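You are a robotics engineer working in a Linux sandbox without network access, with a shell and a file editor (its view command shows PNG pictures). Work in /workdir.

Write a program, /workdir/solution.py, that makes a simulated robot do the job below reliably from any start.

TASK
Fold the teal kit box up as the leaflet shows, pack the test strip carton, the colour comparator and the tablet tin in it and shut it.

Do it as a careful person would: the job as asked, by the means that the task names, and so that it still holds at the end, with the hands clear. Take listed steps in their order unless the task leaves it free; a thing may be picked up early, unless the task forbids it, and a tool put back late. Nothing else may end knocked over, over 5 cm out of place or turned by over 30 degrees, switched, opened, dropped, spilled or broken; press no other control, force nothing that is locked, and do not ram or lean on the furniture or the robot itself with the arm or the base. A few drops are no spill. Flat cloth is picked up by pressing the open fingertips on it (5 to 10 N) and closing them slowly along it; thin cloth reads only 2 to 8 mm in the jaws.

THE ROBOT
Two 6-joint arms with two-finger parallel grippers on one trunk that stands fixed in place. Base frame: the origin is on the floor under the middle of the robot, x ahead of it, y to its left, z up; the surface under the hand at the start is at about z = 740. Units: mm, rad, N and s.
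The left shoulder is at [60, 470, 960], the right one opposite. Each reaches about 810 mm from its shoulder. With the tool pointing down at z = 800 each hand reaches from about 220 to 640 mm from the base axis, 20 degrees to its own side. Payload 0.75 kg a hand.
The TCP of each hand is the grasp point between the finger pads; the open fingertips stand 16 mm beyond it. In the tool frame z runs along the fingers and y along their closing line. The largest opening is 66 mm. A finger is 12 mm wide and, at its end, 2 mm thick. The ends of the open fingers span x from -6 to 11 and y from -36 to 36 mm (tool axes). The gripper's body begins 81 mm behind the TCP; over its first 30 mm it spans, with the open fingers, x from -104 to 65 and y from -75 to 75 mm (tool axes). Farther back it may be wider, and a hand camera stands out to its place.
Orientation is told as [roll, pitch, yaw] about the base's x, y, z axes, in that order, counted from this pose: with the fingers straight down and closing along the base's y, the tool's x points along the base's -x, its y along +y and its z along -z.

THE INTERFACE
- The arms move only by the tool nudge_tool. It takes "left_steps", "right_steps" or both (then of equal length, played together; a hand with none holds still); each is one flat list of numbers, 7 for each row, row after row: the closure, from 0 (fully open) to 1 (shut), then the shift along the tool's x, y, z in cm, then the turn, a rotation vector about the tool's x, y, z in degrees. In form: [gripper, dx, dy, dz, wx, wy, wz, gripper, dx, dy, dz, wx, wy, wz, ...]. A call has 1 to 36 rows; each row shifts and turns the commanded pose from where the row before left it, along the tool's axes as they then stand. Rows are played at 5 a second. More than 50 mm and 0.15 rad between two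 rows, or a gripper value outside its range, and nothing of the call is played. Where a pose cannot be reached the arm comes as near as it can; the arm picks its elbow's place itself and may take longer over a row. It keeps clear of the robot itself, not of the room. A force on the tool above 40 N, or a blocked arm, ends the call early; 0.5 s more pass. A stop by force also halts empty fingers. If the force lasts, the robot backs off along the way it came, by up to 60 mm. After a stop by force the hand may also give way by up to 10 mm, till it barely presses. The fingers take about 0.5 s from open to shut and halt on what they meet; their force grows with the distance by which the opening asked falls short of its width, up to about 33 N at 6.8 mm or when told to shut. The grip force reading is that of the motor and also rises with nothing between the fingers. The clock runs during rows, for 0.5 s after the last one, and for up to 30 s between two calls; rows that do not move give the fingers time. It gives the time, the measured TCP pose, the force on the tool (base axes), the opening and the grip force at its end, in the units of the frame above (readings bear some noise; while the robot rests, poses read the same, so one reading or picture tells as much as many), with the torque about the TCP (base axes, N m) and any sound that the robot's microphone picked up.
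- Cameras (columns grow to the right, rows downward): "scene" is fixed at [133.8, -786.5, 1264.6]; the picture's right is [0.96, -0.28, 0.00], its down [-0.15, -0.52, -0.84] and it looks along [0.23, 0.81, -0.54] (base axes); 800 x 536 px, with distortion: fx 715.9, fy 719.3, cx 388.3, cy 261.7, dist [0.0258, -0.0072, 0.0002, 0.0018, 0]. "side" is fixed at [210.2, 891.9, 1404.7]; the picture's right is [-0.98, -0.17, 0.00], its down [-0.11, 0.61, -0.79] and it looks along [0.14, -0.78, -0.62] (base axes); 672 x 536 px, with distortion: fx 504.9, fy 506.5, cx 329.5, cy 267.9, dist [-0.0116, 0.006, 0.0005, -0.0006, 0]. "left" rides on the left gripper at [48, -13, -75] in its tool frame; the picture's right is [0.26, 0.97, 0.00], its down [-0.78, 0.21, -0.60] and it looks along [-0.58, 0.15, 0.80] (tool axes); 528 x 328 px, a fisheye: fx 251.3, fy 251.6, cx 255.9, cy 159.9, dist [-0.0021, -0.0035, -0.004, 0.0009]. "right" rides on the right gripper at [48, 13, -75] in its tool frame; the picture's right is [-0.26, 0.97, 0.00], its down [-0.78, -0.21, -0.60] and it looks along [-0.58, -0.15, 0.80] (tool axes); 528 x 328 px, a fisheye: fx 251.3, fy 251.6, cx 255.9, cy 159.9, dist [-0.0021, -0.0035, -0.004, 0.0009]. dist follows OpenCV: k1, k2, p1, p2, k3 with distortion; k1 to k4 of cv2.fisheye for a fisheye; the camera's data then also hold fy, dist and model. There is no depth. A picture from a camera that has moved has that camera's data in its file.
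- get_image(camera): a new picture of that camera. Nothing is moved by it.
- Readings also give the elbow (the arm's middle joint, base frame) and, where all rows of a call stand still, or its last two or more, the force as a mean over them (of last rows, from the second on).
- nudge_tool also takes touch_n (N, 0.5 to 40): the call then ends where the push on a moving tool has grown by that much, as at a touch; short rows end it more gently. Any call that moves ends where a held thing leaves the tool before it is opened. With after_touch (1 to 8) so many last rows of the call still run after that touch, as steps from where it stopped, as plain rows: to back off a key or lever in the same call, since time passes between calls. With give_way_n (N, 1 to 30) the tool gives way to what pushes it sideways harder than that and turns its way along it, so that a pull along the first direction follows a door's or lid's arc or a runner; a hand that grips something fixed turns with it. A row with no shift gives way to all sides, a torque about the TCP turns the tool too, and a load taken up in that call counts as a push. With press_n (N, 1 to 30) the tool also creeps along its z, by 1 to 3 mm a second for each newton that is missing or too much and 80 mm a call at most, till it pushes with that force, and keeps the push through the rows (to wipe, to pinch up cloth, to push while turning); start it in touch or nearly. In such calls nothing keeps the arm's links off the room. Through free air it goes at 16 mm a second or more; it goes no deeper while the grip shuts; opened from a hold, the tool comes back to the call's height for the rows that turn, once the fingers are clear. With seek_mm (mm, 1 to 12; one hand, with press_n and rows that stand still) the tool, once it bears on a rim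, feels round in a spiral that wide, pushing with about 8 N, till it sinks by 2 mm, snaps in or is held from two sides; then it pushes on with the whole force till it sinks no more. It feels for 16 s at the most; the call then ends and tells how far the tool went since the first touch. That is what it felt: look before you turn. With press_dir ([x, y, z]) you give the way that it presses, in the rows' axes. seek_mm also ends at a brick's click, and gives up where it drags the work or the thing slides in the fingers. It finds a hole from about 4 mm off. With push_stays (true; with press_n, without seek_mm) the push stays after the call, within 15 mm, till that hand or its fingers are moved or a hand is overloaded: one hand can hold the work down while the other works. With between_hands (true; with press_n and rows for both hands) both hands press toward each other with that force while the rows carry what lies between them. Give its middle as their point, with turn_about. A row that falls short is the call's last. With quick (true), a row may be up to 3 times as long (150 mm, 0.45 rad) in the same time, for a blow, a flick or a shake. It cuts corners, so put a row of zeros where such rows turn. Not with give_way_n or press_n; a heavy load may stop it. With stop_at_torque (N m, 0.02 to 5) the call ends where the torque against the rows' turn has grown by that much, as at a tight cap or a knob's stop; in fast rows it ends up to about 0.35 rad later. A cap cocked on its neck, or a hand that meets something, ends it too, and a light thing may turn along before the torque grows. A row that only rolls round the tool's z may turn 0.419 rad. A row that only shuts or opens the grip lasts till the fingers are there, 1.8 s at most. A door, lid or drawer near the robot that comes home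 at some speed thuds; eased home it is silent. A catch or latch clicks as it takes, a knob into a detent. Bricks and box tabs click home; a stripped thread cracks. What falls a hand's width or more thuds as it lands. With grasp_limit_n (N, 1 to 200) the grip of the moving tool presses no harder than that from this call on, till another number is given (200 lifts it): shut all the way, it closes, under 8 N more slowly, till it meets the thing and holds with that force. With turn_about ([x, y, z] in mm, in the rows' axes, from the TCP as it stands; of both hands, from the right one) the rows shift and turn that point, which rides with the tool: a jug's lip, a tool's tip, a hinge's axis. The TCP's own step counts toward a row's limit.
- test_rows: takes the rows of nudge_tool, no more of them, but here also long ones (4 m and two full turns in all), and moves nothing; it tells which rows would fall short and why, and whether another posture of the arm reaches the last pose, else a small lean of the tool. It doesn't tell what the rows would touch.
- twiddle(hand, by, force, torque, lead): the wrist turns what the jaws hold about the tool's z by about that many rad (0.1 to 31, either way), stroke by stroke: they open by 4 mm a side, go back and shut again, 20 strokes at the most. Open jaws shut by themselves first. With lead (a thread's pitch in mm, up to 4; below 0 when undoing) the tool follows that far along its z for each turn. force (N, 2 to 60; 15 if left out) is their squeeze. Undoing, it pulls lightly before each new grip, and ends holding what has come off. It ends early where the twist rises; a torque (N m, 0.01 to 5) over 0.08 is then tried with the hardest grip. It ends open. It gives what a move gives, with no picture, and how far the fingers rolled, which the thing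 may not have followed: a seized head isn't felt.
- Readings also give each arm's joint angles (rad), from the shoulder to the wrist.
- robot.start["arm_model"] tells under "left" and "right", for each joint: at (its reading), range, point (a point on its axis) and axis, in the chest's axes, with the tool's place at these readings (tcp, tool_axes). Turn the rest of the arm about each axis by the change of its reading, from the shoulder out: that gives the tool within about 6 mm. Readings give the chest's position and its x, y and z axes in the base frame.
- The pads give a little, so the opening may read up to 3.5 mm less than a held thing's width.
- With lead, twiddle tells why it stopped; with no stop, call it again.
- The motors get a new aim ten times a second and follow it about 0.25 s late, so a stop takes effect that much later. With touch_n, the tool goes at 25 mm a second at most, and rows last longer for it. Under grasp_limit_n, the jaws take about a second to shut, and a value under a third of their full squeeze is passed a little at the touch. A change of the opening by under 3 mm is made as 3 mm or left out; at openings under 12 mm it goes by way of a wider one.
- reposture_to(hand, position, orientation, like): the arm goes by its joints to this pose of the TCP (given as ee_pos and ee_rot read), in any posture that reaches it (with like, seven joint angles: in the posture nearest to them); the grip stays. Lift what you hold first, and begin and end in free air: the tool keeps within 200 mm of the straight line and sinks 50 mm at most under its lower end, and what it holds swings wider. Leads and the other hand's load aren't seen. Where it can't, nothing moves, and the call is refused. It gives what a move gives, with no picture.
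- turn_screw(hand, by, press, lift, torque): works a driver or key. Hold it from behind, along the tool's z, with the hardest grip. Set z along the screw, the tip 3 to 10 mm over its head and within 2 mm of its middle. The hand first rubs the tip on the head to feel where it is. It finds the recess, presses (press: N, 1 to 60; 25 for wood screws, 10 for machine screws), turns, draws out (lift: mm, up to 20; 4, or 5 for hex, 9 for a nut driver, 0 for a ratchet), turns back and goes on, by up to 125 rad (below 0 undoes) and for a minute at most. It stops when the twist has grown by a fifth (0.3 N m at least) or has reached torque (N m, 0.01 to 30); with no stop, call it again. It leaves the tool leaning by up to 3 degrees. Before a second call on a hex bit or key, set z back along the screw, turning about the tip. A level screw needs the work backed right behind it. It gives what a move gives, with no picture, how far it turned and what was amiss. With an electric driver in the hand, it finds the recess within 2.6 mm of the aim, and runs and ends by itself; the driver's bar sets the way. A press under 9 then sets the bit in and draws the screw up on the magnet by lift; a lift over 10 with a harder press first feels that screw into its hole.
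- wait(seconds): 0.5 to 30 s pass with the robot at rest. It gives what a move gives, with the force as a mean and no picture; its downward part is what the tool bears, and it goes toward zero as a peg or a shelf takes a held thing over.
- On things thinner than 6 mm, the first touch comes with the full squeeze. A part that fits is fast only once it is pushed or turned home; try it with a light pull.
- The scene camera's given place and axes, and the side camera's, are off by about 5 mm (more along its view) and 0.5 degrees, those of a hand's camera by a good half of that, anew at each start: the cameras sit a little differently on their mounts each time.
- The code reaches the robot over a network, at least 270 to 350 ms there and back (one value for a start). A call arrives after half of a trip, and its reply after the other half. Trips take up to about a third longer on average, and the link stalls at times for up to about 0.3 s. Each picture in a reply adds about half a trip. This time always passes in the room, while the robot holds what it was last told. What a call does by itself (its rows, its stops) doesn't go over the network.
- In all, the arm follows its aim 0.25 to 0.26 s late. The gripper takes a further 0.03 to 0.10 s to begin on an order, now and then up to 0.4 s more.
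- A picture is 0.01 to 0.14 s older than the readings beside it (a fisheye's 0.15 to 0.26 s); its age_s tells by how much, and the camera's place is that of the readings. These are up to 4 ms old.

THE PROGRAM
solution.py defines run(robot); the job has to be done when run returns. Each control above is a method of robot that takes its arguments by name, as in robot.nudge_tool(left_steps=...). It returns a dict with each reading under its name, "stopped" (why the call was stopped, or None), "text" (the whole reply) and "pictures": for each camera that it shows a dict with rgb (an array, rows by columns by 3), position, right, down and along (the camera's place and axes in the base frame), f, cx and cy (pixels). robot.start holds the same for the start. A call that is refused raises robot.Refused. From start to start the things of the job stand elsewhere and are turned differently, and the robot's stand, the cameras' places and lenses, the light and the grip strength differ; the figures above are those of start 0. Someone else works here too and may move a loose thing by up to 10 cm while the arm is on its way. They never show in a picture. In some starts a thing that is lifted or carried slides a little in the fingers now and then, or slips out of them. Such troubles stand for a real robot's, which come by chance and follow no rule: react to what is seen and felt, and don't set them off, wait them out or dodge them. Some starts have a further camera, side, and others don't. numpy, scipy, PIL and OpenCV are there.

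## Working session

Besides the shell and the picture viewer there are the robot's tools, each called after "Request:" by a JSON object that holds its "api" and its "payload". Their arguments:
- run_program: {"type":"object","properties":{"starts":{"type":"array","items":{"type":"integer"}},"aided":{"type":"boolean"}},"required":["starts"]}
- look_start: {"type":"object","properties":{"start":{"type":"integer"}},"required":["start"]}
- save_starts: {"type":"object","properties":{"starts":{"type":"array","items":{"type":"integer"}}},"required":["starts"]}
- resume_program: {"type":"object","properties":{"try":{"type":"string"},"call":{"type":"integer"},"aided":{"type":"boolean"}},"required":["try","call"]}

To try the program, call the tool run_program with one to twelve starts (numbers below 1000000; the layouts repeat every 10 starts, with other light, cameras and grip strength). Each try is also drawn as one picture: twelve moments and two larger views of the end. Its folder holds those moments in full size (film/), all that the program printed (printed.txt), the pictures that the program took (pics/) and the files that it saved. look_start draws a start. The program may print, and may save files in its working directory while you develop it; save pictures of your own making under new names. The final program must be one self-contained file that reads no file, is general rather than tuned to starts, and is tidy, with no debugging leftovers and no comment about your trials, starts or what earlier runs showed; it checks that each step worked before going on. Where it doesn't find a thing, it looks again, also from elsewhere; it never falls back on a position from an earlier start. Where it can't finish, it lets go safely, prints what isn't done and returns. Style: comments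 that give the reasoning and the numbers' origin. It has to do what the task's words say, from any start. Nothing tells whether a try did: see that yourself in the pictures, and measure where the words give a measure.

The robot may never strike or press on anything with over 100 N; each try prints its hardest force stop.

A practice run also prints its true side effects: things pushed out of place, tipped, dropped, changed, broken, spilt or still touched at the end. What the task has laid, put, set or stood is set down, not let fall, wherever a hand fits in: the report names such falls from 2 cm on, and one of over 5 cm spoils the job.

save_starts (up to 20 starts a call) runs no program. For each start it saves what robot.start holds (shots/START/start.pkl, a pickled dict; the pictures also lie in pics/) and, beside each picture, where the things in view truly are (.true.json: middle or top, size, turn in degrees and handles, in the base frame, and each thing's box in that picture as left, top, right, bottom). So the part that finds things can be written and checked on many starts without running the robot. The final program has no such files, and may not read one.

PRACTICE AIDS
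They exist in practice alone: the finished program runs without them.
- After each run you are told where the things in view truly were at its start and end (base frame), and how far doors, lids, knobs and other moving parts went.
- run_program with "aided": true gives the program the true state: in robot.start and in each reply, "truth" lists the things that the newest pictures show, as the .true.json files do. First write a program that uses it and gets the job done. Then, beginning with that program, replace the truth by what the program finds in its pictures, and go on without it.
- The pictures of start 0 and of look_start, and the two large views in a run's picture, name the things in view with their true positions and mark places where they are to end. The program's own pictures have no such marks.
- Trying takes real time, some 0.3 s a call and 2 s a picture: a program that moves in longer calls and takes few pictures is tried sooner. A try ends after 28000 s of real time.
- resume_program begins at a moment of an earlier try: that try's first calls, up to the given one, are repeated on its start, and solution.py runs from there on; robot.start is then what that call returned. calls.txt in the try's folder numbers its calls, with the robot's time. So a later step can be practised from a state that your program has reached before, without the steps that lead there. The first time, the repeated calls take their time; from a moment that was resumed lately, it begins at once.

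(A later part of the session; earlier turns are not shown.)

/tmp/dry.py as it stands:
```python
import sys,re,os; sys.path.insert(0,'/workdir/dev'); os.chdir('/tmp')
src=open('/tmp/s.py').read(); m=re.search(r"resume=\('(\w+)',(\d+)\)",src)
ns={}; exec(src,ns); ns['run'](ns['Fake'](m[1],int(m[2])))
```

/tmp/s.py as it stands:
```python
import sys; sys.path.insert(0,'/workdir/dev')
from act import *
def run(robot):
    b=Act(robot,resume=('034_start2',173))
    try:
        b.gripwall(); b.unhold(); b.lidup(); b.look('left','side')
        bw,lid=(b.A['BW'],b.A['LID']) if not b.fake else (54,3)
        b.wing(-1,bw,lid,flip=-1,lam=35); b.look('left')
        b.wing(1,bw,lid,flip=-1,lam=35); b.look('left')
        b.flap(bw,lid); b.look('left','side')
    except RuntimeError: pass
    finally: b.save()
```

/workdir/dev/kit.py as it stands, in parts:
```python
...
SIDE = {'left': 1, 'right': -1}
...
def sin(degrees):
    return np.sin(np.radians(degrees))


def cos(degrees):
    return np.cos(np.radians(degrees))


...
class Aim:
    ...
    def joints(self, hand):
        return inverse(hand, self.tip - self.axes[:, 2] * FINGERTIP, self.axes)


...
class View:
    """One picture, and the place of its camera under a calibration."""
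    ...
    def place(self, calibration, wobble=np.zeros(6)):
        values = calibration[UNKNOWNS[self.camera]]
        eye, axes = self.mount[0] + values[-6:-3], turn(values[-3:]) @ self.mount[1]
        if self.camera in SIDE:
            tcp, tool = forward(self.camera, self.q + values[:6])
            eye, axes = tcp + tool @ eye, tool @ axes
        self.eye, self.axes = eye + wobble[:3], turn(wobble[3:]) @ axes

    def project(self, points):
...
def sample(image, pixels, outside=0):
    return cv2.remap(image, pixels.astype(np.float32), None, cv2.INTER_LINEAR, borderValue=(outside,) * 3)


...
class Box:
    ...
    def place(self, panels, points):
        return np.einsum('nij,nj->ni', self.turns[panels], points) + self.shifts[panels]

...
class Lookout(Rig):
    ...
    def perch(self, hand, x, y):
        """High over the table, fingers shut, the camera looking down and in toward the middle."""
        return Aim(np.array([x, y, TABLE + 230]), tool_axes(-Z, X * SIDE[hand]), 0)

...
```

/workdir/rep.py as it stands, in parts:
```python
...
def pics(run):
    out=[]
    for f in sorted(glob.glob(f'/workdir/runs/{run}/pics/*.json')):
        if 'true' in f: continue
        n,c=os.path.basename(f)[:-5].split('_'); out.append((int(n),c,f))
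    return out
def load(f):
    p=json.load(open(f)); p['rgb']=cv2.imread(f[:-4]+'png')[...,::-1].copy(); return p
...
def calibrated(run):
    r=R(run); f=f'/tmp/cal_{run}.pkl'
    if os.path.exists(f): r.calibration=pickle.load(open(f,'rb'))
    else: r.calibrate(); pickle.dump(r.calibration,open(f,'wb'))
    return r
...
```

View /workdir/v/a.png

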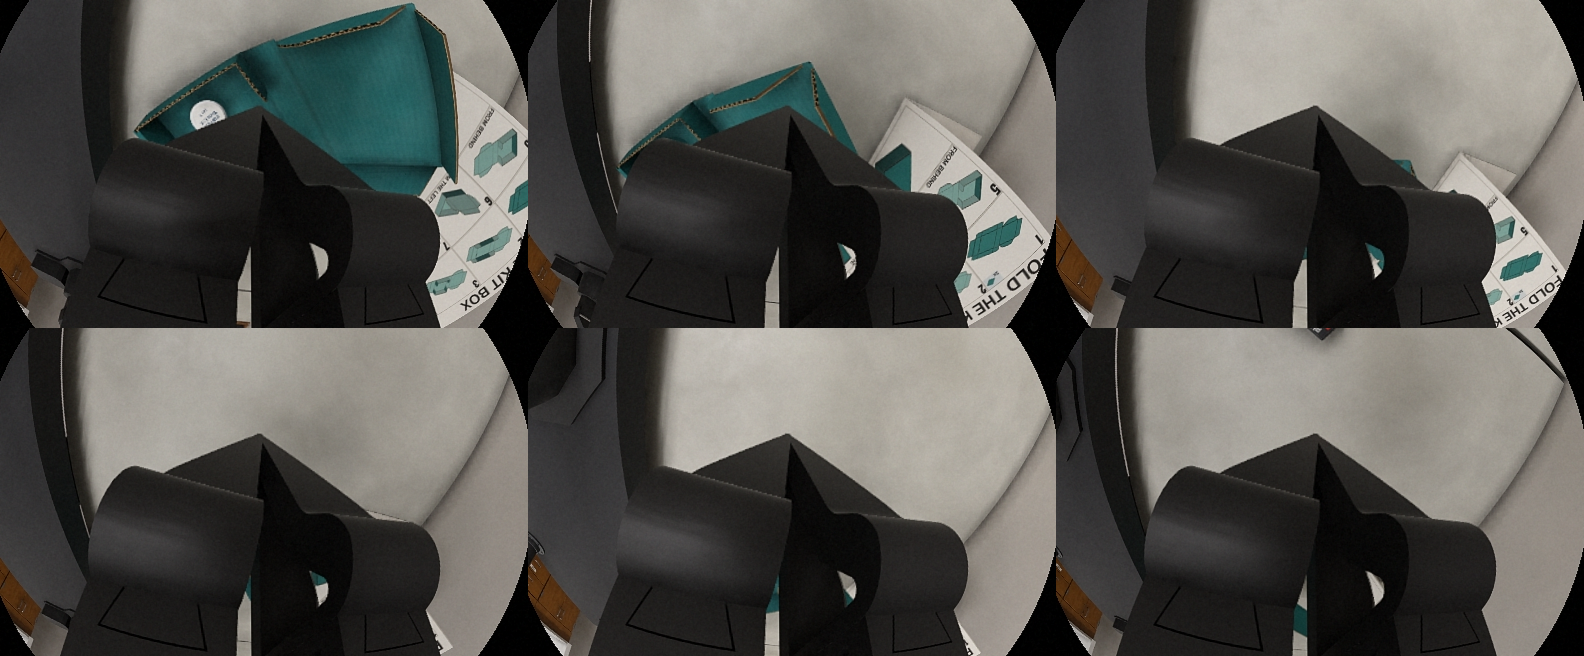

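```bash
cd /workdir; ls shots | head -30; python3 - <<E
import json,glob
for s in range(10):
    seen={}
    for f in glob.glob(f'shots/{s}/pics/*.true.json'):
        t=json.load(open(f))
        t=t if isinstance(t,list) else t.get('things',t)
        for o in (t if isinstance(t,list) else t.values()):
            seen[o.get('name')]=o
    print(s,[(k[:12],[round(x) for x in (o.get('middle') or o.get('top'))[:2]]) for k,o in seen.items() if 'teal' not in k])
E
cat src/p1_arms.py
```

```text
0
1
10
11
12
13
14
15
16
17
18
19
2
3
4
5
6
7
8
9
"""Folds the teal kit box, packs the carton, the comparator and the tin, and shuts it.

The flat blank, whose outline is known, first serves as a chart on which the arms and the cameras
are calibrated. Every fold is then made by one hand while the other holds the box, and is checked
by fitting a hinged model of the box to new pictures. A step that has not worked is made again.

Lengths are in mm and forces in N. Joint angles and the box's yaw are in rad, all other angles in
degrees.
"""
import contextlib
import copy
import itertools
import re

import cv2
import numpy as np
from scipy.spatial.transform import Rotation

TABLE = 740.
X, Y, Z = np.eye(3)
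SIDE = {'left': 1, 'right': -1}


class Setback(Exception):
    """A step has gone wrong in a way that a fresh look and another try may mend."""


class Unfinished(Exception):
    """The job cannot be brought to its end."""


def sin(degrees):
    return np.sin(np.radians(degrees))


def cos(degrees):
    return np.cos(np.radians(degrees))


def unit(v):
    return np.asarray(v, float) / np.linalg.norm(v)


def turn(rotation_vector):
    return cv2.Rodrigues(np.asarray(rotation_vector, float))[0]


def turn_vector(matrix):
    return Rotation.from_matrix(matrix).as_rotvec()


def wrap(angle, period=2 * np.pi):
    return (angle + period / 2) % period - period / 2


def tool_axes(along, closing):
    """The tool's axes as columns, from the way the fingers point and, roughly, close."""
    z = unit(along)
    y = unit(closing - z * np.dot(closing, z))
    return np.stack([np.cross(y, z), y, z], 1)


# ---------------------------------------------------------------------------------- the arms

# The links as robot.start['arm_model'] gives them. The upper arm is cranked by 60 mm in 300.
UPPER_ARM, CRANK, FOREARM, HAND = np.hypot(60, 300), np.arctan2(60, 300), 300., 200.
LOWEST = np.array([-3.054, -1.815, .035, -3.054, -1.833, -3.054])
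HIGHEST = np.array([3.054, 1.222, 3.107, 3.054, 2.199, 3.054])
FINGERTIP, OPEN = 16., 66.
DOWN = tool_axes(-Z, Y)
# Each joint's stiffness (N m/rad), and how far friction leaves it behind its command (rad).
# Both follow from the gap between command and reading, with and without a load.
STIFFNESS = np.array([85., 260, 225, 36, 56, 20])
STICTION = np.array([3, 11, 10, 4, 3, 4]) * 1e-3


def shoulder(hand):
    return np.array([60., 470 * SIDE[hand], 960])


def forward(hand, q):
    """The TCP and the tool's axes at the joint angles q."""
    side = SIDE[hand]
    azimuth = turn(-side * q[0] * Z)
    forearm = azimuth @ turn((q[1] + q[2]) * Y)
    wrist = shoulder(hand) + azimuth @ turn((q[1] + CRANK) * Y) @ Z * UPPER_ARM + forearm @ Z * FOREARM
    axes = forearm @ turn(-side * q[3] * Z) @ turn(q[4] * Y) @ turn(-side * q[5] * Z)
    return wrist + axes[:, 2] * HAND, axes


def inverse(hand, tcp, axes):
    """The joint angles for a pose, with the elbow up and the wrist bent as it is at the start."""
    side = SIDE[hand]
    w = tcp - axes[:, 2] * HAND - shoulder(hand)
    azimuth, slope = np.arctan2(w[1], w[0]), np.arctan2(np.hypot(w[0], w[1]), w[2])
    d = min(np.linalg.norm(w), UPPER_ARM + FOREARM - 1)
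    upper = slope - np.arccos((UPPER_ARM ** 2 + d * d - FOREARM ** 2) / (2 * UPPER_ARM * d))
    fore = slope + np.arccos((FOREARM ** 2 + d * d - UPPER_ARM ** 2) / (2 * FOREARM * d))
    m = (turn(azimuth * Z) @ turn(fore * Y)).T @ axes
    return np.array([-side * azimuth, upper - CRANK, fore - upper + CRANK, -side * np.arctan2(m[1, 2], m[0, 2]),
                     np.arccos(np.clip(m[2, 2], -1, 1)), -side * np.arctan2(m[2, 1], -m[2, 0])])


def fingertips(hand, q):
    """The point midway between the fingertips, and the tool's axes."""
    tcp, axes = forward(hand, q)
    return tcp + axes[:, 2] * FINGERTIP, axes


def within_reach(hand, tip, axes):
    """The arm is straight at 606 mm from shoulder to wrist; near that it cannot follow a path."""
    return np.linalg.norm(tip - axes[:, 2] * (HAND + FINGERTIP) - shoulder(hand)) < 585


def upright(hand, tip, axes=DOWN):
    """The least lean of a downward tool, as a rotation, that brings a point within reach."""
    across = unit(np.cross(tip - shoulder(hand), Z))
    for degrees in range(60):
        lean = turn(across * np.radians(degrees))
        if within_reach(hand, tip, lean @ axes):
            return lean
    raise Unfinished('a thing lies out of reach')


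class Aim:
    """A pose and an opening for one hand, and the force that it is to exert there.

    The point is midway between the fingertips or, with finger = 1 or -1, the tip on that side of
    the tool's y. The hand goes there in a straight line, or joint by joint with swing.
    """

    def __init__(self, point, axes, width, force=0 * Z, finger=0, swing=False, step=None):
        self.tip = point - axes[:, 1] * finger * width / 2
        self.axes, self.width, self.force, self.swing, self.step = axes, width, force, swing, step

    def but(self, shift=0 * Z, back=0, **changes):
        """The same aim, shifted, drawn back along the fingers or otherwise changed."""
        other = copy.copy(self)
        other.tip = self.tip + shift - self.axes[:, 2] * back
        vars(other).update(changes)
        return other

    def flipped(self):
        """The same aim with the two fingers changing places."""
        return self.but(axes=self.axes * [-1, -1, 1])

    def joints(self, hand):
        return inverse(hand, self.tip - self.axes[:, 2] * FINGERTIP, self.axes)


class Arm:
    """Turns true joint angles and a wanted force into the command that a soft arm needs."""

    def __init__(self, hand, reading):
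        self.hand = hand
        self.offsets = np.zeros(6)      # true joint angles less read ones
        self.restart(reading)

    def read_pose(self, reading):
        axes = Rotation.from_euler('xyz', reading[self.hand + '_ee_rot']).as_matrix() @ DOWN
        return np.array(reading[self.hand + '_ee_pos'], float), axes

    def read_joints(self, reading):
        return inverse(self.hand, *self.read_pose(reading))

    def restart(self, reading):
        """At the start and after any stop, the robot counts rows from where the hand is."""
        self.commanded = self.read_pose(reading)
        self.q = self.read_joints(reading) + self.offsets
        self.heading, self.bias, self.force = np.zeros(6), np.zeros(6), np.zeros(3)
        self.width = self.ordered_width = reading[self.hand + '_grip_width']

    def command(self):
        """The read joint angles to ask for: ahead by the friction, and beyond by the load's give."""
        torque = np.zeros(6)
        if self.force.any():
            tip = fingertips(self.hand, self.q)[0]
            levers = [(fingertips(self.hand, self.q + 1e-3 * e)[0] - tip) for e in np.eye(6)]
            torque = np.array(levers) @ self.force
        return self.q - self.offsets + STICTION * self.heading + torque / STIFFNESS + self.bias

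    def reached(self, reading):
        return fingertips(self.hand, self.read_joints(reading) + self.offsets)[0]

    def trim(self, reading):
        """Takes what the arm falls short of its aim into a bias, so that the next move makes up for it.

        In free air that is 14 mm at the most.
        """
        if np.linalg.norm(self.reached(reading) - fingertips(self.hand, self.q)[0]) > 22:
            raise Setback(f'something is in the way of the {self.hand} hand')
        before = self.command()
        self.q = self.read_joints(reading) + self.offsets
        self.bias = self.bias + before - self.command()

    def rows_needed(self, aim, step):
        tip, axes = fingertips(self.hand, self.q)
        step = aim.step or step
        return max(np.linalg.norm(aim.tip - tip) / step,
                   np.linalg.norm(turn_vector(axes.T @ aim.axes)) / min(.12, step / 120),
                   np.linalg.norm(aim.force - self.force) / 3,
                   np.abs(aim.joints(self.hand) - self.q).max() / .07 if aim.swing else 0)

    def plan(self, aim, count):
        """That many rows of nudge_tool, which lead to the aim."""
        q0, force0, width0 = self.q, self.force, self.width
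        tip0, axes0 = fingertips(self.hand, q0)
        rows = []
        for u in np.arange(1, count + 1) / count:
            if aim.swing:
                q = q0 + u * (aim.joints(self.hand) - q0)
            else:
                axes = axes0 @ turn(u * turn_vector(axes0.T @ aim.axes))
                q = inverse(self.hand, tip0 + u * (aim.tip - tip0) - axes[:, 2] * FINGERTIP, axes)
            self.heading = np.clip(self.heading + (q - self.q) / .002, -1, 1)
            self.q = q
            self.force = force0 + u * (aim.force - force0)
            self.width = width0 + u * (aim.width - width0)
            # The gripper garbles changes of under 3 mm, so it gets none of under 4 on the way.
            if u == 1 or min(abs(self.width - self.ordered_width), abs(aim.width - self.width)) >= 4:
                self.ordered_width = self.width
            (tcp0, was), (tcp, now) = self.commanded, forward(self.hand, self.command())
            shift, twist = was.T @ (tcp - tcp0), turn_vector(was.T @ now)
            # What would pass a row's limits, 50 mm and 0.15 rad, is left to the next row.
            share = 1 / max(1, np.linalg.norm(shift) / 49, np.linalg.norm(twist) / .147)
            self.commanded = tcp0 + was @ shift * share, was @ turn(twist * share)
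            closure = np.clip(1 - self.ordered_width / OPEN, 0, 1)
            rows.append(np.r_[closure, shift * share / 10, np.degrees(twist * share)].tolist())
        return rows


class Rig:
    """The robot's two arms, moved together."""

    def __init__(self, robot):
        self.robot, self.reading = robot, robot.start
        self.arms = {hand: Arm(hand, robot.start) for hand in SIDE}
        self.holding = {}       # the aim of a hand that holds the box down
        self.carrying = None    # the hand that has an item in it
        self.clicks = 0

    def call(self, control, **arguments):
        reply = getattr(self.robot, control)(**arguments)
        if 'left_ee_pos' in reply:
            self.reading = reply
        self.clicks += str(reply.get('heard', '')).count('click')
        return reply

    def wait(self, seconds):
        self.call('wait', seconds=seconds)

    def width(self, hand):
        return self.reading[hand + '_grip_width']

    def here(self, hand):
        """The hand's present aim, without a force."""
        arm = self.arms[hand]
        return Aim(*fingertips(hand, arm.q), arm.width)

    def trim(self, *hands):
        for hand in hands:
            self.arms[hand].trim(self.reading)

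    def move(self, paths, step=30, trim=False, **options):
        """Leads each hand in paths through its aims, in step with the other, by step mm a row."""
        paths = {hand: path if isinstance(path, list) else [path] for hand, path in paths.items()}
        rows, legs = {hand: [] for hand in paths}, []
        for leg in range(max(map(len, paths.values()))):
            aims = {hand: path[min(leg, len(path) - 1)] for hand, path in paths.items()}
            count = int(np.ceil(max(1, *(self.arms[h].rows_needed(aim, step) for h, aim in aims.items())) - 1e-6))
            legs += [leg] * count
            for hand, aim in aims.items():
                rows[hand] += self.arms[hand].plan(aim, count)
        for first in range(0, len(legs), 36):
            steps = {hand + '_steps': sum(rows[hand][first:first + 36], []) for hand in paths}
            reply = self.call('nudge_tool', **steps, **options)
            stopped = reply['stopped']
            if not stopped and not any('out of reach' in key for key in reply):
                continue
            for hand, arm in self.arms.items():
                if stopped or hand in paths:
                    arm.restart(reply)
            # Card that slides between the fingers counts as a held thing lost, and does no harm.
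            row = re.search(r'row (\d+)', stopped or '')
            if not row or 'left the tool' not in stopped or self.carrying:
                raise Setback(stopped or 'a pose was out of reach')
            if self.holding and not self.holding.keys() & paths.keys():
                self.move(self.holding)
            leg = legs[min(first + int(row[1]), len(legs)) - 1]
            rest = {hand: path[min(leg, len(path) - 1):] for hand, path in paths.items()}
            return self.move(rest, step, trim, **options)
        if trim:
            self.trim(*(hand for hand in paths if hand not in self.holding))Traceback (most recent call last):
  File "<stdin>", line 9, in <module>
TypeError: 'NoneType' object is not subscriptable
```

```bash
cd /workdir; sed -n 1,200p src/p2_sight.py; cat dev/stub_all.py; ls dev
```

```text
# ------------------------------------------------------------------------------- the cameras

# What is calibrated: for each arm its six joint offsets and the shift and turn of its camera on
# the mount, then the shift and turn of the scene camera. The spreads are those that the robot's
# description gives: hands off by 2 to 6 degrees, cameras by 5 mm and 0.5 degrees or half of that.
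UNKNOWNS = {'left': np.arange(12), 'right': np.arange(12, 24), 'scene': np.arange(24, 30)}
SPREAD = np.array(([.015] * 3 + [.04] * 3 + [3] * 3 + [.005] * 3) * 2 + [6] * 3 + [.01] * 3)


def camera_pose(picture):
    axes = np.stack([picture['right'], picture['down'], picture['along']], 1)
    return np.array(picture['position'], float), Rotation.from_matrix(axes).as_matrix()


def camera_mount(arm, start):
    """A hand camera's place and axes in its tool's frame."""
    (tcp, tool), (eye, axes) = arm.read_pose(start), camera_pose(start['pictures'][arm.hand])
    return tool.T @ (eye - tcp), tool.T @ axes


class View:
    """One picture, and the place of its camera under a calibration."""

    def __init__(self, camera, picture, mounts, calibration):
        self.camera, self.picture = camera, picture
        self.mount = camera_pose(picture)
        if camera in SIDE:
            (eye, axes), self.mount = self.mount, mounts[camera]
            tool = axes @ self.mount[1].T
            self.q = inverse(camera, eye - tool @ self.mount[0], tool)
        self.place(calibration)
        self.rgb = cv2.GaussianBlur(picture['rgb'].astype(np.float32), (0, 0), .6)
        self.grey = self.rgb.mean(2)
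        self.teal = (self.rgb[..., 1] + self.rgb[..., 2]) / 2 - self.rgb[..., 0]
        # As a share of the brightness, teal is over 0.4 in light and shade, and the table near 0.
        self.tealness = self.teal / (self.grey + 15)
        # The robot is black. Its patches hide the scene; thin dark lines are cut edges of card.
        dark = ((self.rgb.max(2) < 80) & (self.tealness < .25)).astype(np.uint8)
        self.hidden = cv2.dilate(cv2.morphologyEx(dark, cv2.MORPH_OPEN, np.ones((6, 6))), np.ones((5, 5)))

    def place(self, calibration, wobble=np.zeros(6)):
        values = calibration[UNKNOWNS[self.camera]]
        eye, axes = self.mount[0] + values[-6:-3], turn(values[-3:]) @ self.mount[1]
        if self.camera in SIDE:
            tcp, tool = forward(self.camera, self.q + values[:6])
            eye, axes = tcp + tool @ eye, tool @ axes
        self.eye, self.axes = eye + wobble[:3], turn(wobble[3:]) @ axes

    def project(self, points):
        p, k = self.picture, self.picture['dist']
        x, y, z = np.moveaxis((points - self.eye) @ self.axes, -1, 0)
        if p['model'] == 'fisheye':
            r = np.hypot(x, y) + 1e-9
            angle = np.minimum(np.arctan2(r, z), 1.6)
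            gain = angle * np.polyval([k[3], k[2], k[1], k[0], 1], angle * angle) / r
            u, v = x * gain, y * gain
        else:
            a, b = x / np.maximum(z, 1), y / np.maximum(z, 1)
            r2 = np.minimum(a * a + b * b, 2)
            gain = np.polyval([k[4], k[1], k[0], 1], r2)
            u = a * gain + 2 * k[2] * a * b + k[3] * (r2 + 2 * a * a)
            v = b * gain + 2 * k[3] * a * b + k[2] * (r2 + 2 * b * b)
        return np.stack([p['f'] * u + p['cx'], p['fy'] * v + p['cy']], -1)

    def plan(self, image, xs, ys, z, outside=0):
        """An image of this view as seen from straight above, on the level z: rows along y, columns along x."""
        x, y = np.meshgrid(xs, ys)
        return sample(image, self.project(np.stack([x, y, np.full(x.shape, z)], -1)), outside)


def sample(image, pixels, outside=0):
    return cv2.remap(image, pixels.astype(np.float32), None, cv2.INTER_LINEAR, borderValue=(outside,) * 3)


def climb(score, start, steps, halvings):
    """The best point near start, found by trying steps along each axis and then halving them."""
    best, top = np.array(start, float), score(np.array(start, float))
    for level in range(halvings + 1):
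        for _ in range(12):
            before = top
            for change in np.r_[np.diag(steps), -np.diag(steps)] / 2 ** level:
                value = score(best + change)
                if value > top:
                    best, top = best + change, value
            if top == before:
                break
    return best, top


# ----------------------------------------------------------------------------------- the box

def mirrored(outline, sx=-1, sy=1):
    return [(sx * x, sy * y) for x, y in outline]


def symmetric(half):
    return half + mirrored(half)[::-1]


# The blank as measured in rectified pictures. The origin is the middle of the base; x runs across,
# away from the robot, and y toward the lid. The card is 3 mm thick and hinges about its middle.
HALF_CARD = 1.5
BASE_X, BASE_Y, WALL = 101.5, 81.5, 53.
EAR_Y, LID_Y, FLAP_Y, WING_X, INNER_END = 78.3, 134.5, 287.7, 96.7, -192.5
_SIDE = [(BASE_X, -EAR_Y), (BASE_X + WALL, -EAR_Y), (BASE_X + WALL, EAR_Y), (BASE_X, EAR_Y)]
_EAR = [(104, EAR_Y), (153, EAR_Y), (153, 120), (143, 137), (104, 137)]
_WING = [(WING_X, 139.5), (109, 146), (124.5, 160), (141.5, 190), (141.5, 266), (WING_X, 283.7)]
PANELS = {      # its parent, a point on its hinge, the axis about which it folds up, its outline
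    'base': (None, None, None, symmetric([(BASE_X, -BASE_Y), (BASE_X, BASE_Y)])),
    'near side': ('base', (-BASE_X, 0), Y, mirrored(_SIDE)),
    'far side': ('base', (BASE_X, 0), -Y, _SIDE),
    'near front ear': ('near side', (0, -EAR_Y), -X, mirrored(_EAR, -1, -1)),
    'far front ear': ('far side', (0, -EAR_Y), -X, mirrored(_EAR, 1, -1)),
    'near back ear': ('near side', (0, EAR_Y), X, mirrored(_EAR)),
    'far back ear': ('far side', (0, EAR_Y), X, _EAR),
    'front wall': ('base', (0, -BASE_Y), -X, symmetric([(BASE_X, -BASE_Y), (BASE_X, -134.5)])),
    'wall top': ('front wall', (0, -134.5), -X, symmetric([(98, -134.5), (98, -141.4)])),
    'inner wall': ('wall top', (0, -141.4), -X, symmetric([(98, -141.4), (96, INNER_END)])),
    'back wall': ('base', (0, BASE_Y), X, symmetric([(BASE_X, BASE_Y), (BASE_X, LID_Y)])),
    'lid': ('back wall', (0, LID_Y), X, symmetric([(WING_X, LID_Y), (WING_X, FLAP_Y)])),
    'near wing': ('lid', (-WING_X, 0), Y, mirrored(_WING)),
    'far wing': ('lid', (WING_X, 0), -Y, _WING),
    'flap': ('lid', (0, FLAP_Y), X, symmetric([(91.5, FLAP_Y), (80, 332.7)])),
}
INDEX = {name: i for i, name in enumerate(PANELS)}


def edge_tables():
    """Each panel's edges as half planes, and points every 5 mm along them.

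    A point's row holds its panel, whether the card is cut there, its place, and the directions
    along the edge and out of the panel.
    """
    planes, points = np.zeros((len(PANELS), 6, 3)), []
    for name, (_, _, _, outline) in PANELS.items():
        corners = np.c_[np.array(outline, float), np.zeros(len(outline))]
        hinges = [(np.r_[p[1], 0], p[2]) for other, p in PANELS.items() if p[0] and name in (other, p[0])]
        for k, (a, b) in enumerate(zip(corners, np.roll(corners, -1, 0))):
            along, length = unit(b - a), np.linalg.norm(b - a)
            out = np.cross(along, Z)
            out *= np.sign(out @ (a - corners.mean(0)))
            planes[INDEX[name], k] = out[0], out[1], out @ a
            cut = all(np.abs(np.cross([a - p, b - p], axis)).max() > .1 for p, axis in hinges)
            for u in np.linspace(3, length - 3, int(length / 5)):
                p = a + along * u
                on_tab = p[1] < INNER_END + 1 and 35 < abs(p[0]) < 75
                if not on_tab:
                    points.append(np.r_[INDEX[name], cut, p, along, out])
    return planes, np.array(points)


HALF_PLANES, EDGE_POINTS = edge_tables()


class Box:
    """The box's pose on the table (x, y, yaw) and the angle of each fold."""

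    def __init__(self, pose, angles=()):
        self.pose = np.array(pose, float)
        self.angles = dict.fromkeys(list(PANELS)[1:], 0.) | dict(angles)
        self.origin, self.axes = np.r_[self.pose[:2], TABLE], turn(self.pose[2] * Z)
        turns, shifts = [self.axes], [self.origin + HALF_CARD * Z]
        for name, angle in self.angles.items():
            parent, point, axis, _ = PANELS[name]
            fold, point = turn(axis * np.radians(angle)), np.r_[point, 0]
            turns.append(turns[INDEX[parent]] @ fold)
            shifts.append(shifts[INDEX[parent]] + turns[INDEX[parent]] @ (point - fold @ point))
        self.turns, self.shifts = np.array(turns), np.array(shifts)

    def folded(self, angles):
        return Box(self.pose, self.angles | angles)

    def at(self, x, y, z):
        """A point in the box's frame, with z counted from the table."""
        return self.origin + self.axes @ [x, y, z]

    def tool(self, along, closing):
        return self.axes @ tool_axes(along, closing)

    def on(self, panel, x, y, z=0):
        """Where a point of the flat blank has got to with its panel; z is -1.5 on the outer face."""
        return self.shifts[INDEX[panel]] + self.turns[INDEX[panel]] @ [x, y, z]

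    def place(self, panels, points):
        return np.einsum('nij,nj->ni', self.turns[panels], points) + self.shifts[panels]

    def first_hit(self, eye, points, skip):
        """Where each ray from the eye first meets a panel other than skip, as a share of the way to its point."""
        start = np.einsum('pji,pj->pi', self.turns, eye - self.shifts)[:, None]
        way = (points - eye) @ self.turns
        share = (np.sign(start[..., 2]) * HALF_CARD - start[..., 2]) / (way[..., 2] + 1e-9)
        hit = start[..., :2] + share[..., None] * way[..., :2]
        inside = (hit @ HALF_PLANES[..., :2].transpose(0, 2, 1) <= HALF_PLANES[:, None, :, 2]).all(2)
        return np.where(inside & (share > 0) & (np.arange(len(PANELS))[:, None] != skip), share, np.inf).min(0)


def cover(view, box):
    """How well the box's shadow in the picture covers teal and spares the rest; a wide but coarse measure."""
import sys; sys.path.insert(0,'/workdir/dev')
from devjob import *
def run(robot): go(robot,verbose=0)
__pycache__
act.py
bot0.py
bot1.py
devjob.py
kin.py
kit.py
mot.py
shim.py
stub_all.py
stub_last.py
vis.py
```

```bash
cd /workdir; head -c 900 $(ls shots/0/pics/*.true.json | head -1); echo; cat dev/devjob.py; cat dev/stub_last.py; cat fuzz.py | head -120
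```

```text
{"time_s": 0.0, "things": [{"name": "teal kit box", "centre": [334.0, 2.0, 741.0], "size": [203.0, 163.0, 3.0], "yaw": -17.0, "tilt": 0, "foot_top_z": [740.0, 743.0], "box": [23, -120, 227, 100]}, {"name": "test strip carton", "centre": [312.0, -346.0, 750.0], "size": [85.0, 42.0, 20.0], "yaw": 74.0, "tilt": 0, "foot_top_z": [740.0, 760.0]}, {"name": "teal kit box inside", "top": [334.0, 4.0, 743.0], "size": [176.0, 126.0], "yaw": -17.0}, {"name": "colour comparator", "centre": [425.0, 517.0, 751.0], "size": [90.0, 36.0, 22.0], "yaw": 155.0, "tilt": 0, "foot_top_z": [740.0, 762.0], "box": [419, 101, 470, 158]}, {"name": "tablet tin", "centre": [423.0, -353.0, 750.0], "size": [51.0, 51.0, 20.0], "yaw": -89.0, "tilt": 0, "foot_top_z": [740.0, 760.0]}, {"name": "teal kit box lid", "centre": [395.0, 204.0, 741.0], "moves": "turns", "axis": [0.96, -0.29, 0.0], "pivot": [373.0, 131.0, 741.0], 
from shim import *
class Dev(Shim,Job):
    cheat=False; gauge=np.zeros(3); stop_after=None; tries=0
    def calibrate(s):
        v=super().calibrate()
        if s.tpose() is not None: s.gauge=s.box.pose-s.tpose()
        log('cal box',I(s.box.pose*[1,1,57.3]),'gauge',s.gauge*[1,1,57.3],'edge',s.table_edge)
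    def survey(s,*outs):
        old=s.box; expected={k:0 for o in outs for k in o}
        try: super().survey(*outs)
        except Unfinished:
            log('SURVEY LOST')
            if not s.cheat: raise
            s.box=Box(old.pose+99,old.angles)
        if s.tpose() is None: log(s.n,'survey',I(s.box.pose*[1,1,57.3]),{AB[k]:round(s.box.angles[k]) for k in dict(expected)}); return
        e=(s.box.pose-s.tpose()-s.gauge)*[1,1,57.3]; bad={k:a-s.A[k] for k,a in s.box.angles.items() if k in s.A and abs(a-s.A[k])>8}
        log(s.n,'survey',I(s.box.pose*[1,1,57.3]),'err',I(e),' '.join(f'{AB[k]}={s.box.angles[k]:.0f}/{s.A.get(k,-99):.0f}' for k in s.box.angles if k in dict(expected) or k in bad))
        if s.cheat:
            if np.abs(e).max()>5: s.box=Box(s.tpose()+s.gauge,s.box.angles); log('  CHEAT pose')
            if bad: s.box=s.box.folded({k:s.A[k] for k in bad}); log('  CHEAT',[AB[k] for k in bad])
    def call(s,control,**a):
        r=super().call(control,**a)
        for h in SIDE:
            F=r.get(h+'_contact_force')
            if F is not None and np.linalg.norm(F)>32:
                f=sys._getframe(1)
                while f.f_code.co_name in('move','reach_for','wait','call'): f=f.f_back
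                s.hard=getattr(s,'hard',{}); k=h[0]+':'+f.f_code.co_name+str(f.f_lineno); s.hard[k]=max(s.hard.get(k,0),round(np.linalg.norm(F)))
        return r
    def save(s): log('cpu hard',getattr(s,'hard',{})); super().save()
    def let_go(s):
        log(s.n,'LET GO',repr(sys.exc_info()[1])[:110]); super().let_go()
    def ierr(s,n,p):
        if p is None: return None
        if n not in s.T: return I(p*[1,1,57.3])
        return I(np.r_[p[:2]-s.T[n]['centre'][:2],wrap(np.degrees(p[2])-s.T[n]['yaw'],180)*(n!=TIN)])
    def search_items(s,names):
        super().search_items(names); log(s.n,'search',[(n[-6:],s.ierr(n,s.items[n])) for n in names])
    def close_look(s,hand,name,pose,grip):
        p=super().close_look(hand,name,pose,grip); log(s.n,'close',name[-6:],s.ierr(name,p)); return p
    def move_item(s,name,goal):
        super().move_item(name,goal); p=s.items[name]
        if p is not None:
            e=np.r_[(p-goal)[:2],np.degrees(wrap(p[2]-goal[2],np.pi))*(name!=TIN)]
            if np.abs(e).max()>4: log(s.n,'PLACED',name[-6:],I(e))
    def step(s,what,done,make,*a,**k):
        c=[0]
        def m(): c[0]+=1; make()
        super().step(what,done,m,*a,**k)
        if c[0]>1+('lock' in what or 'within' in what): log('  RETRIED',what,c[0])
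    def trim(s,*hands):
        for h in hands:
            a=s.arms[h]; miss=np.linalg.norm(a.reached(s.reading)-fingertips(h,a.q)[0])
            if miss>15:
                f=sys._getframe(1)
                while f.f_code.co_name in('move','reach_for'): f=f.f_back
                log(s.n,'MISS',h,round(miss),f.f_code.co_name,f.f_lineno)
        super().trim(*hands)
    def check_unmoved(s):
        n=len(s.pics); s.lastv=None
        try: super().check_unmoved()
        finally:
            if s.lastv is not None:
                a=agreement([s.lastv],s.box)
                if a<.6: log(s.n,'UNMOVED?',round(a,2))
                else: del s.pics[n:]
            s.lastv=None
STAGES='calibrate clear_table fold_sides fold_ears fold_front fold_lid pack_items shut'.split()
def new(robot,resume=None):
    if not resume: return Dev(robot).setup()
    s=Dev.__new__(Dev); s.robot=robot; return s.setup(resume)
def go(robot,first='calibrate',last='shut',resume=None,**kw):
    s=new(robot,resume); vars(s).update(kw)
    try:
        for name in STAGES[STAGES.index(first):STAGES.index(last)+1]:
            getattr(s,name)(); s.mark(name)
    except (Setback,Unfinished,robot.Refused) as e: log('FAILED',repr(e)); s.let_go()
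    finally:
        log('END',' '.join(f'{AB[k]}={a:.0f}' for k,a in s.A.items()),'clicks',s.clicks); s.save()
    return s
class Dropper(Dev):
    """opens the fingers on the way, to stand in for a slip"""
    drops={}
    def move(s,paths,*a,**k):
        f=sys._getframe(1)
        if f.f_code.co_name=='move_item' and s.carrying and s.drops.get(f.f_locals['name']):
            h=s.carrying; yy=s.drops[f.f_locals['name']].pop(0); P=paths[h]; i=int(np.argmin([abs((s.box.axes.T@(p.tip-s.box.origin))[1]-yy) for p in P]))
            super().move({h:[*P[:i+1],P[i].but(width=66),P[i].but(width=66)]},*a,grasp_limit_n=200); s.wait(1.5); s.view(h); s.view('scene'); s.changes()
            t=s.T[f.f_locals['name']]; log(s.n,'DROP at',I(s.box.axes.T@(P[i].tip-s.box.origin)),'lies',I(s.box.axes.T@(t['centre']-s.box.origin)),'yaw',round(t['yaw']),'tilt',t['tilt']); raise Setback('dropped')
        return super().move(paths,*a,**k)
def dropper(robot,resume,**drops):
    s=Dropper.__new__(Dropper); s.robot=robot; s.setup(resume); s.verbose=0; s.drops={dict(c=CARTON,t=TIN,k=COMPARATOR)[k]:v for k,v in drops.items()}; return s
import sys; sys.path.insert(0,'/workdir/dev')
from devjob import *
def run(robot):
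    s=new(robot,('042_start0',179)); s.verbose=2
    try:
        s.prise_strip(); s.release(); s.survey({'front wall':1,'wall top':7,'inner wall':8}); s.mark()
        s.crease_strip(); s.release()
    finally: s.save()
import sys; A=sys.argv[1:]; sys.argv=['']
exec(open('/workdir/dry.py').read().split("seen=collections")[0])
_sb=Dry.shift_box
def sb(s,x,y,yaw):
    o=s.box; _sb(s,x,y,yaw)
    for n,p in s.real.items():
        l=(np.r_[p[:2],TABLE]-o.origin)@o.axes
        if abs(l[0])<100 and abs(l[1])<80: s.real[n]=np.r_[s.box.at(*l)[:2],p[2]+s.box.pose[2]-o.pose[2]]
Dry.shift_box=sb
def jolt(j):
    for n,p in j.items.items():
        while True:
            q=p+np.r_[rng.uniform(-95,95,2),rng.uniform(-3,3)]
            if 225<q[0]<600 and not -170<q[1]<350 and np.hypot(*(q-p)[:2])<100: break
        j.items[n]=j.real[n]=q
    return ' '.join(I(p*[1,1,57]) for p in j.items.values())
rng=np.random.default_rng(int(A[0])); seen=collections.defaultdict(list); start=util.load(0)
def layout():
    while True:
        b=Box([rng.uniform(320,470),rng.uniform(-125,105),np.radians(rng.uniform(-38,38))]); card=b.place(EDGE_POINTS[:,0].astype(int),EDGE_POINTS[:,2:5])
        P={CARTON:[rng.uniform(270,650),rng.uniform(-540,-150)],TIN:[rng.uniform(270,650),rng.uniform(-540,-150)],COMPARATOR:[rng.uniform(270,650),rng.uniform(230,590)]}
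        if rng.random()<.2: P[CARTON],P[COMPARATOR]=P[COMPARATOR],P[CARTON]
        elif rng.random()<.2: P[TIN]=[rng.uniform(270,650),rng.uniform(230,590)]
        if card[:,0].max()<640 and card[:,0].min()>170 and all(np.linalg.norm(card[:,:2]-p,axis=1).min()>65 for p in P.values()) and all(np.linalg.norm(np.subtract(p,q))>105 for p,q in itertools.combinations(P.values(),2)):
            return {'teal kit box':dict(centre=b.pose[:2],yaw=np.degrees(b.pose[2])),**{n:dict(centre=p,yaw=rng.uniform(-180,180)) for n,p in P.items()}}
for st in range(int(A[1])):
    f=Fake(start); j=Dry(f); f.job=j; j.T=layout(); j.edge=240; d=' '.join(I([*t['centre'],t['yaw']]) for t in j.T.values())
    try:
        j.calibrate(); j.clear_table(); j.place_step(412,-2,-8); j.box=Box([365,-2,-.09],dict.fromkeys(list(PANELS)[1:7],88)|LOCKED|LID_OPEN|{'near wing':87,'far wing':87,'flap':63}); f.warn=[]; d=jolt(j); j.pack_items()
    except Exception as e: print('EXC',repr(e),d)
    W=[w for w in dict.fromkeys(f.warn) if not w.startswith(('release','reach_for')) and not (w.count('=')==1 and 'easel' in w and float(w.split('=')[1])>-30)]
    if W: print(d,'::',' | '.join(W)[:200])
```

```bash
cd /workdir; python3 - <<E
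import json,glob
for s in range(20):
    seen={}
    for f in glob.glob(f'shots/{s}/pics/*.true.json'):
        for o in json.load(open(f))['things']: seen[o['name']]=o
    print(s,[(k[:8],[round(x) for x in (o.get('centre') or o.get('top') or o.get('middle') or [0,0])[:2]]) for k,o in seen.items() if 'teal' not in k])
E
cat dry.py
```

```text
0 [('test str', [312, -346]), ('colour c', [425, 517]), ('tablet t', [423, -353])]
1 [('test str', [358, -438]), ('colour c', [447, 292]), ('tablet t', [485, -324])]
2 [('test str', [358, -247]), ('colour c', [433, 404]), ('tablet t', [469, -274])]
3 [('test str', [594, -320]), ('colour c', [417, 489]), ('tablet t', [535, -223])]
4 [('test str', [318, -272]), ('colour c', [326, 389]), ('tablet t', [527, -296])]
5 [('test str', [418, -370]), ('colour c', [411, 429]), ('tablet t', [570, -250])]
6 [('test str', [412, -226]), ('colour c', [421, 496]), ('tablet t', [292, -171])]
7 [('test str', [604, -270]), ('colour c', [507, 349]), ('tablet t', [379, -441])]
8 [('test str', [409, -470]), ('colour c', [606, 281]), ('tablet t', [365, -339])]
9 [('test str', [481, -373]), ('colour c', [329, 403]), ('tablet t', [360, -394])]
10 [('test str', [312, -346]), ('colour c', [425, 517]), ('tablet t', [423, -353])]
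11 [('test str', [358, -438]), ('colour c', [447, 292]), ('tablet t', [485, -324])]
12 [('test str', [358, -247]), ('colour c', [433, 404]), ('tablet t', [469, -274])]
13 [('test str', [594, -320]), ('colour c', [417, 489]), ('tablet t', [535, -222])]
14 [('test str', [318, -272]), ('colour c', [326, 389]), ('tablet t', [527, -296])]
15 [('test str', [418, -370]), ('colour c', [411, 429]), ('tablet t', [570, -250])]
16 [('test str', [412, -226]), ('colour c', [421, 496]), ('tablet t', [292, -171])]
17 [('test str', [604, -269]), ('colour c', [507, 349]), ('tablet t', [379, -441])]
18 [('test str', [409, -470]), ('colour c', [606, 281]), ('tablet t', [365, -339])]
19 [('test str', [481, -373]), ('colour c', [329, 403]), ('tablet t', [360, -394])]
import sys,os; sys.path.insert(0,'/workdir/dev'); sys.path.insert(0,'/workdir'); os.chdir('/tmp')
from shim import *
import util, collections
class Dry(Job):
    def view(s,c): return None
    def overview(s): s.robot.transit=True; v=super().overview(); s.robot.transit=False; return v
    def calibrate(s):
        t=s.T['teal kit box']; s.box=Box([*t['centre'][:2],np.radians(t['yaw'])]); s.table_edge=s.edge; s.overview()
        s.real={n:np.array([*s.T[n]['centre'][:2],np.radians(s.T[n]['yaw'])]) for n in SIZE}
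    def survey(s,*o): s.box=s.box.folded(o[0] if o else {}); s.overview()
    def check_unmoved(s): pass
    def trim(s,*h): pass
    clicks=property(lambda s:2,lambda s,v:None)
    def shift_box(s,x,y,yaw): super().shift_box(x,y,yaw); s.box=Box([x,y,np.radians(yaw)],s.box.angles)
    def search_items(s,names):
        for y in (280,410,540): s.look_from({h:s.perch(h,400,y*sd) for h,sd in SIDE.items()})
        s.items.update({n:s.real[n] for n in names})
    def close_look(s,hand,name,pose,grip):
        kit.find_item=lambda *a,**k:pose
        s.real[name]=pose; return super().close_look(hand,name,pose,grip)
    def has_grip(s,n): return True
    def look_inside(s):
        kit.find_item=lambda n,*a,**k:s.real[n]; s.robot.transit=True; v=super().look_inside(); s.robot.transit=False; return v
    def width(s,h): return 2 if sys._getframe(1).f_code.co_name=='pinch' else 8.5 if s.reading[h+'_grip_width']<1 and sys._getframe(1).f_code.co_name!='release' else s.reading[h+'_grip_width']
    def slide_blank(s,x,y,yaw): super().slide_blank(x,y,yaw); s.box=Box([x,y,np.radians(yaw)],s.box.angles)
    def move(s,paths,*a,**k):
        p=list(paths.values())[0]; p=p if isinstance(p,list) else [p]
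        if sys._getframe(1).f_code.co_name in('reach_for',) and p[0].swing:
            s.robot.transit=True; super().move(paths); s.robot.transit=False; return
        super().move(paths,*a,**k)
kit.likeness=lambda *a:1
seen=collections.defaultdict(list)
for st in map(int,sys.argv[1:]):
    f=Fake(util.load(st)); j=Dry(f); f.job=j; j.T=util.truth(st); j.edge=240
    for stage in (j.calibrate,j.clear_table,j.fold_sides,j.fold_ears,j.fold_front,j.fold_lid,j.pack_items,j.shut): stage()
    for w in dict.fromkeys(f.warn): seen[w].append(st)
for w,l in seen.items(): print(w,l)
```

View /workdir/start0/pics/000_scene.png

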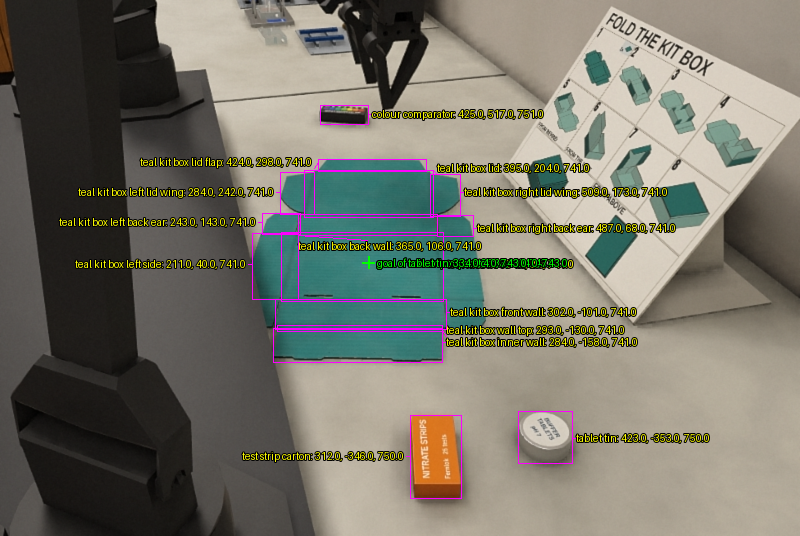

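```bash
cd /workdir; cat > cov.py <<'E'
from rep import *
import copy
P=pics('076_start60'); r=calibrated('076_start60')
base={c:View(c,load(f),r.mounts,np.zeros(30)) for n,c,f in P if n in (719,723)}
def seen_mask(v):
    h=v.hidden.copy(); 
    # keep only the fingers and the vignette: drop the stand at the picture's side
    return h
def synth(hand,aim):
    v=copy.copy(base[hand]); v.q=aim.joints(hand); v.place(np.zeros(30)); return v
def fingers(hand):
    Vs=[View(c,load(f),r.mounts,np.zeros(30)) for n,c,f in P if c==hand and 706<=n<=726]
    return (np.mean([v.hidden for v in Vs],0)>.9).astype(np.float32)
H={h:fingers(h) for h in SIDE}
xs,ys=np.arange(220.,721,20),np.arange(-660.,700,30)
def coverage(aims):
    x,y=np.meshgrid(xs,ys); cnt=np.zeros(x.shape,int)
    for hand,aim in aims:
        v=synth(hand,aim); ok=np.ones(x.shape,bool)
        for a in range(0,360,45):
            pt=np.stack([x+42*cos(a),y+42*sin(a),np.full(x.shape,762.)],-1)
            ok&=sample(H[hand],v.project(pt),1)<.5
        ok&=np.linalg.norm(pt-v.eye,axis=-1)<480
        cnt+=ok
    return cnt
def show(c):
    print('      '+' '.join(f'{int(x//10)%10}' for x in xs),'x 220..720')
    for y,row in zip(ys[::-1],c[::-1]): print(f'{y:5.0f}',' '.join(str(k) if k else '.' for k in row))
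if __name__=='__main__':
    old=[(h,r.perch(h,x,y*s)) for x,y in ((380,260),(380,150),(450, 230), (350, 305), (450, 380), (350, 455), (450, 530)) for h,s in SIDE.items()]
    show(coverage(old))
E
python3 cov.py
```

```text
      2 4 6 8 0 2 4 6 8 0 2 4 6 8 0 2 4 6 8 0 2 4 6 8 0 2 x 220..720
  690 . . . . . . . . . . . . . . . . . . . . . . . . . .
  660 . . . . . . . . . . . . . . . . . . . . . . . . . 1
  630 . . . . . . . . . . . . . . . . . . . . . . 1 1 1 1
  600 . . . . . . . . . . . . . . . . . . . . 1 2 2 1 1 1
  570 . . . . . . . . . . . . . . . . 1 1 1 2 2 2 2 2 1 1
  540 . . . . . . . . . . . . 1 1 1 1 2 2 2 2 2 2 2 2 1 1
  510 . . 1 1 1 1 1 1 1 1 1 1 1 2 2 2 2 2 2 2 2 2 2 2 1 2
  480 . . 1 1 1 1 1 1 1 2 2 2 1 1 1 2 2 2 2 2 2 2 3 2 2 2
  450 . . 1 1 2 2 2 2 2 2 1 1 1 1 1 1 1 1 1 2 3 4 4 2 2 2
  420 1 1 2 2 2 2 2 2 1 1 1 1 1 1 1 1 2 2 2 3 3 3 3 3 2 2
  390 1 1 2 2 1 1 . . . . . . 2 2 2 2 3 3 3 3 3 4 3 3 2 1
  360 1 1 2 2 1 1 1 1 1 1 1 1 1 2 2 2 3 3 3 4 4 4 3 3 2 2
  330 1 1 1 1 1 1 1 1 1 2 2 2 1 1 1 2 3 3 3 4 4 3 4 3 3 2
  300 . . 1 1 2 2 2 2 2 2 1 1 1 2 2 2 2 2 2 3 4 4 4 4 3 2
  270 1 1 2 2 2 2 2 2 1 2 2 2 2 2 2 2 3 3 3 3 3 4 4 4 4 2
  240 2 2 3 3 2 2 1 1 1 1 1 1 3 3 3 3 3 3 4 4 4 4 3 3 3 1
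  210 2 2 3 3 2 2 2 2 2 1 1 1 2 2 2 3 4 4 4 4 4 4 3 3 2 1
  180 2 2 2 2 2 2 1 1 1 1 1 1 1 1 1 3 3 3 3 4 4 3 3 2 2 1
  150 1 1 2 2 1 1 1 2 2 2 1 1 1 1 1 1 1 1 1 3 3 3 3 2 2 1
  120 1 1 2 2 2 2 2 2 1 1 1 1 1 1 1 1 1 1 1 1 1 1 1 2 1 1
   90 1 1 2 2 1 1 1 1 . . . . . 1 1 1 1 1 1 1 1 1 1 1 . .
   60 1 1 1 1 1 1 . . . . . . . . . . . 1 1 1 1 1 1 . . .
   30 1 1 1 1 . . . . . . . . . . . . . . . . 1 1 . . . .
    0 . . . . . . . . . . . . . . . . . . . . . . . . . .
  -30 . . . . . . . . . . . . . . . . . . . . . . . . . .
  -60 1 1 1 1 1 . . . . . . . . . . . . . . 1 1 1 1 1 . .
  -90 1 1 2 1 1 1 1 . . . . . . . . 1 1 1 1 1 1 1 1 1 1 .
 -120 1 1 2 2 2 1 1 1 1 1 . 1 1 1 1 1 1 1 1 1 1 1 1 1 1 .
 -150 1 . 1 1 1 1 2 2 2 1 1 1 1 1 1 1 1 1 1 1 1 2 3 2 2 1
 -180 1 1 2 2 2 2 1 1 1 1 1 1 1 1 1 1 1 2 3 3 3 3 3 3 2 1
 -210 2 2 3 2 2 2 2 2 1 1 1 1 1 1 2 3 3 3 3 4 4 4 4 3 3 1
 -240 2 2 3 2 2 1 1 1 1 1 1 1 2 2 3 3 3 3 4 4 4 4 4 3 3 1
 -270 1 1 2 2 2 1 1 1 1 1 2 2 2 2 2 2 3 3 3 3 3 4 4 3 2 1
 -300 . . 1 1 2 2 2 2 2 1 1 1 1 2 2 2 2 2 2 2 3 4 4 5 3 2
 -330 . . 1 1 1 1 1 1 1 2 2 1 1 1 1 1 2 3 3 3 3 3 4 4 3 2
 -360 1 1 2 1 1 1 1 1 1 1 1 1 1 2 2 2 2 2 2 4 4 4 4 3 2 2
 -390 1 1 2 1 1 . . . . . . . 1 1 2 2 3 3 3 3 3 4 4 2 1 1
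 -420 1 1 2 2 2 1 1 1 . . 1 1 1 1 1 1 2 2 2 3 3 3 3 1 1 1
 -450 . . 1 1 2 2 2 2 2 1 1 1 1 1 1 1 1 1 1 1 2 4 4 3 2 2
 -480 . . 1 1 1 1 1 1 1 2 2 1 1 1 1 1 1 2 2 2 2 2 3 3 2 2
 -510 . . 1 1 1 1 1 1 1 1 1 1 1 2 2 2 2 2 2 2 2 2 2 2 1 2
 -540 . . . . . . . . . . . . 1 1 1 1 2 2 2 2 2 2 2 1 1 1
 -570 . . . . . . . . . . . . . . . . 1 1 1 2 2 2 2 1 1 1
 -600 . . . . . . . . . . . . . . . . . . . . 1 2 2 1 1 1
 -630 . . . . . . . . . . . . . . . . . . . . . . 1 1 1 1
 -660 . . . . . . . . . . . . . . . . . . . . . . . . . 1
```

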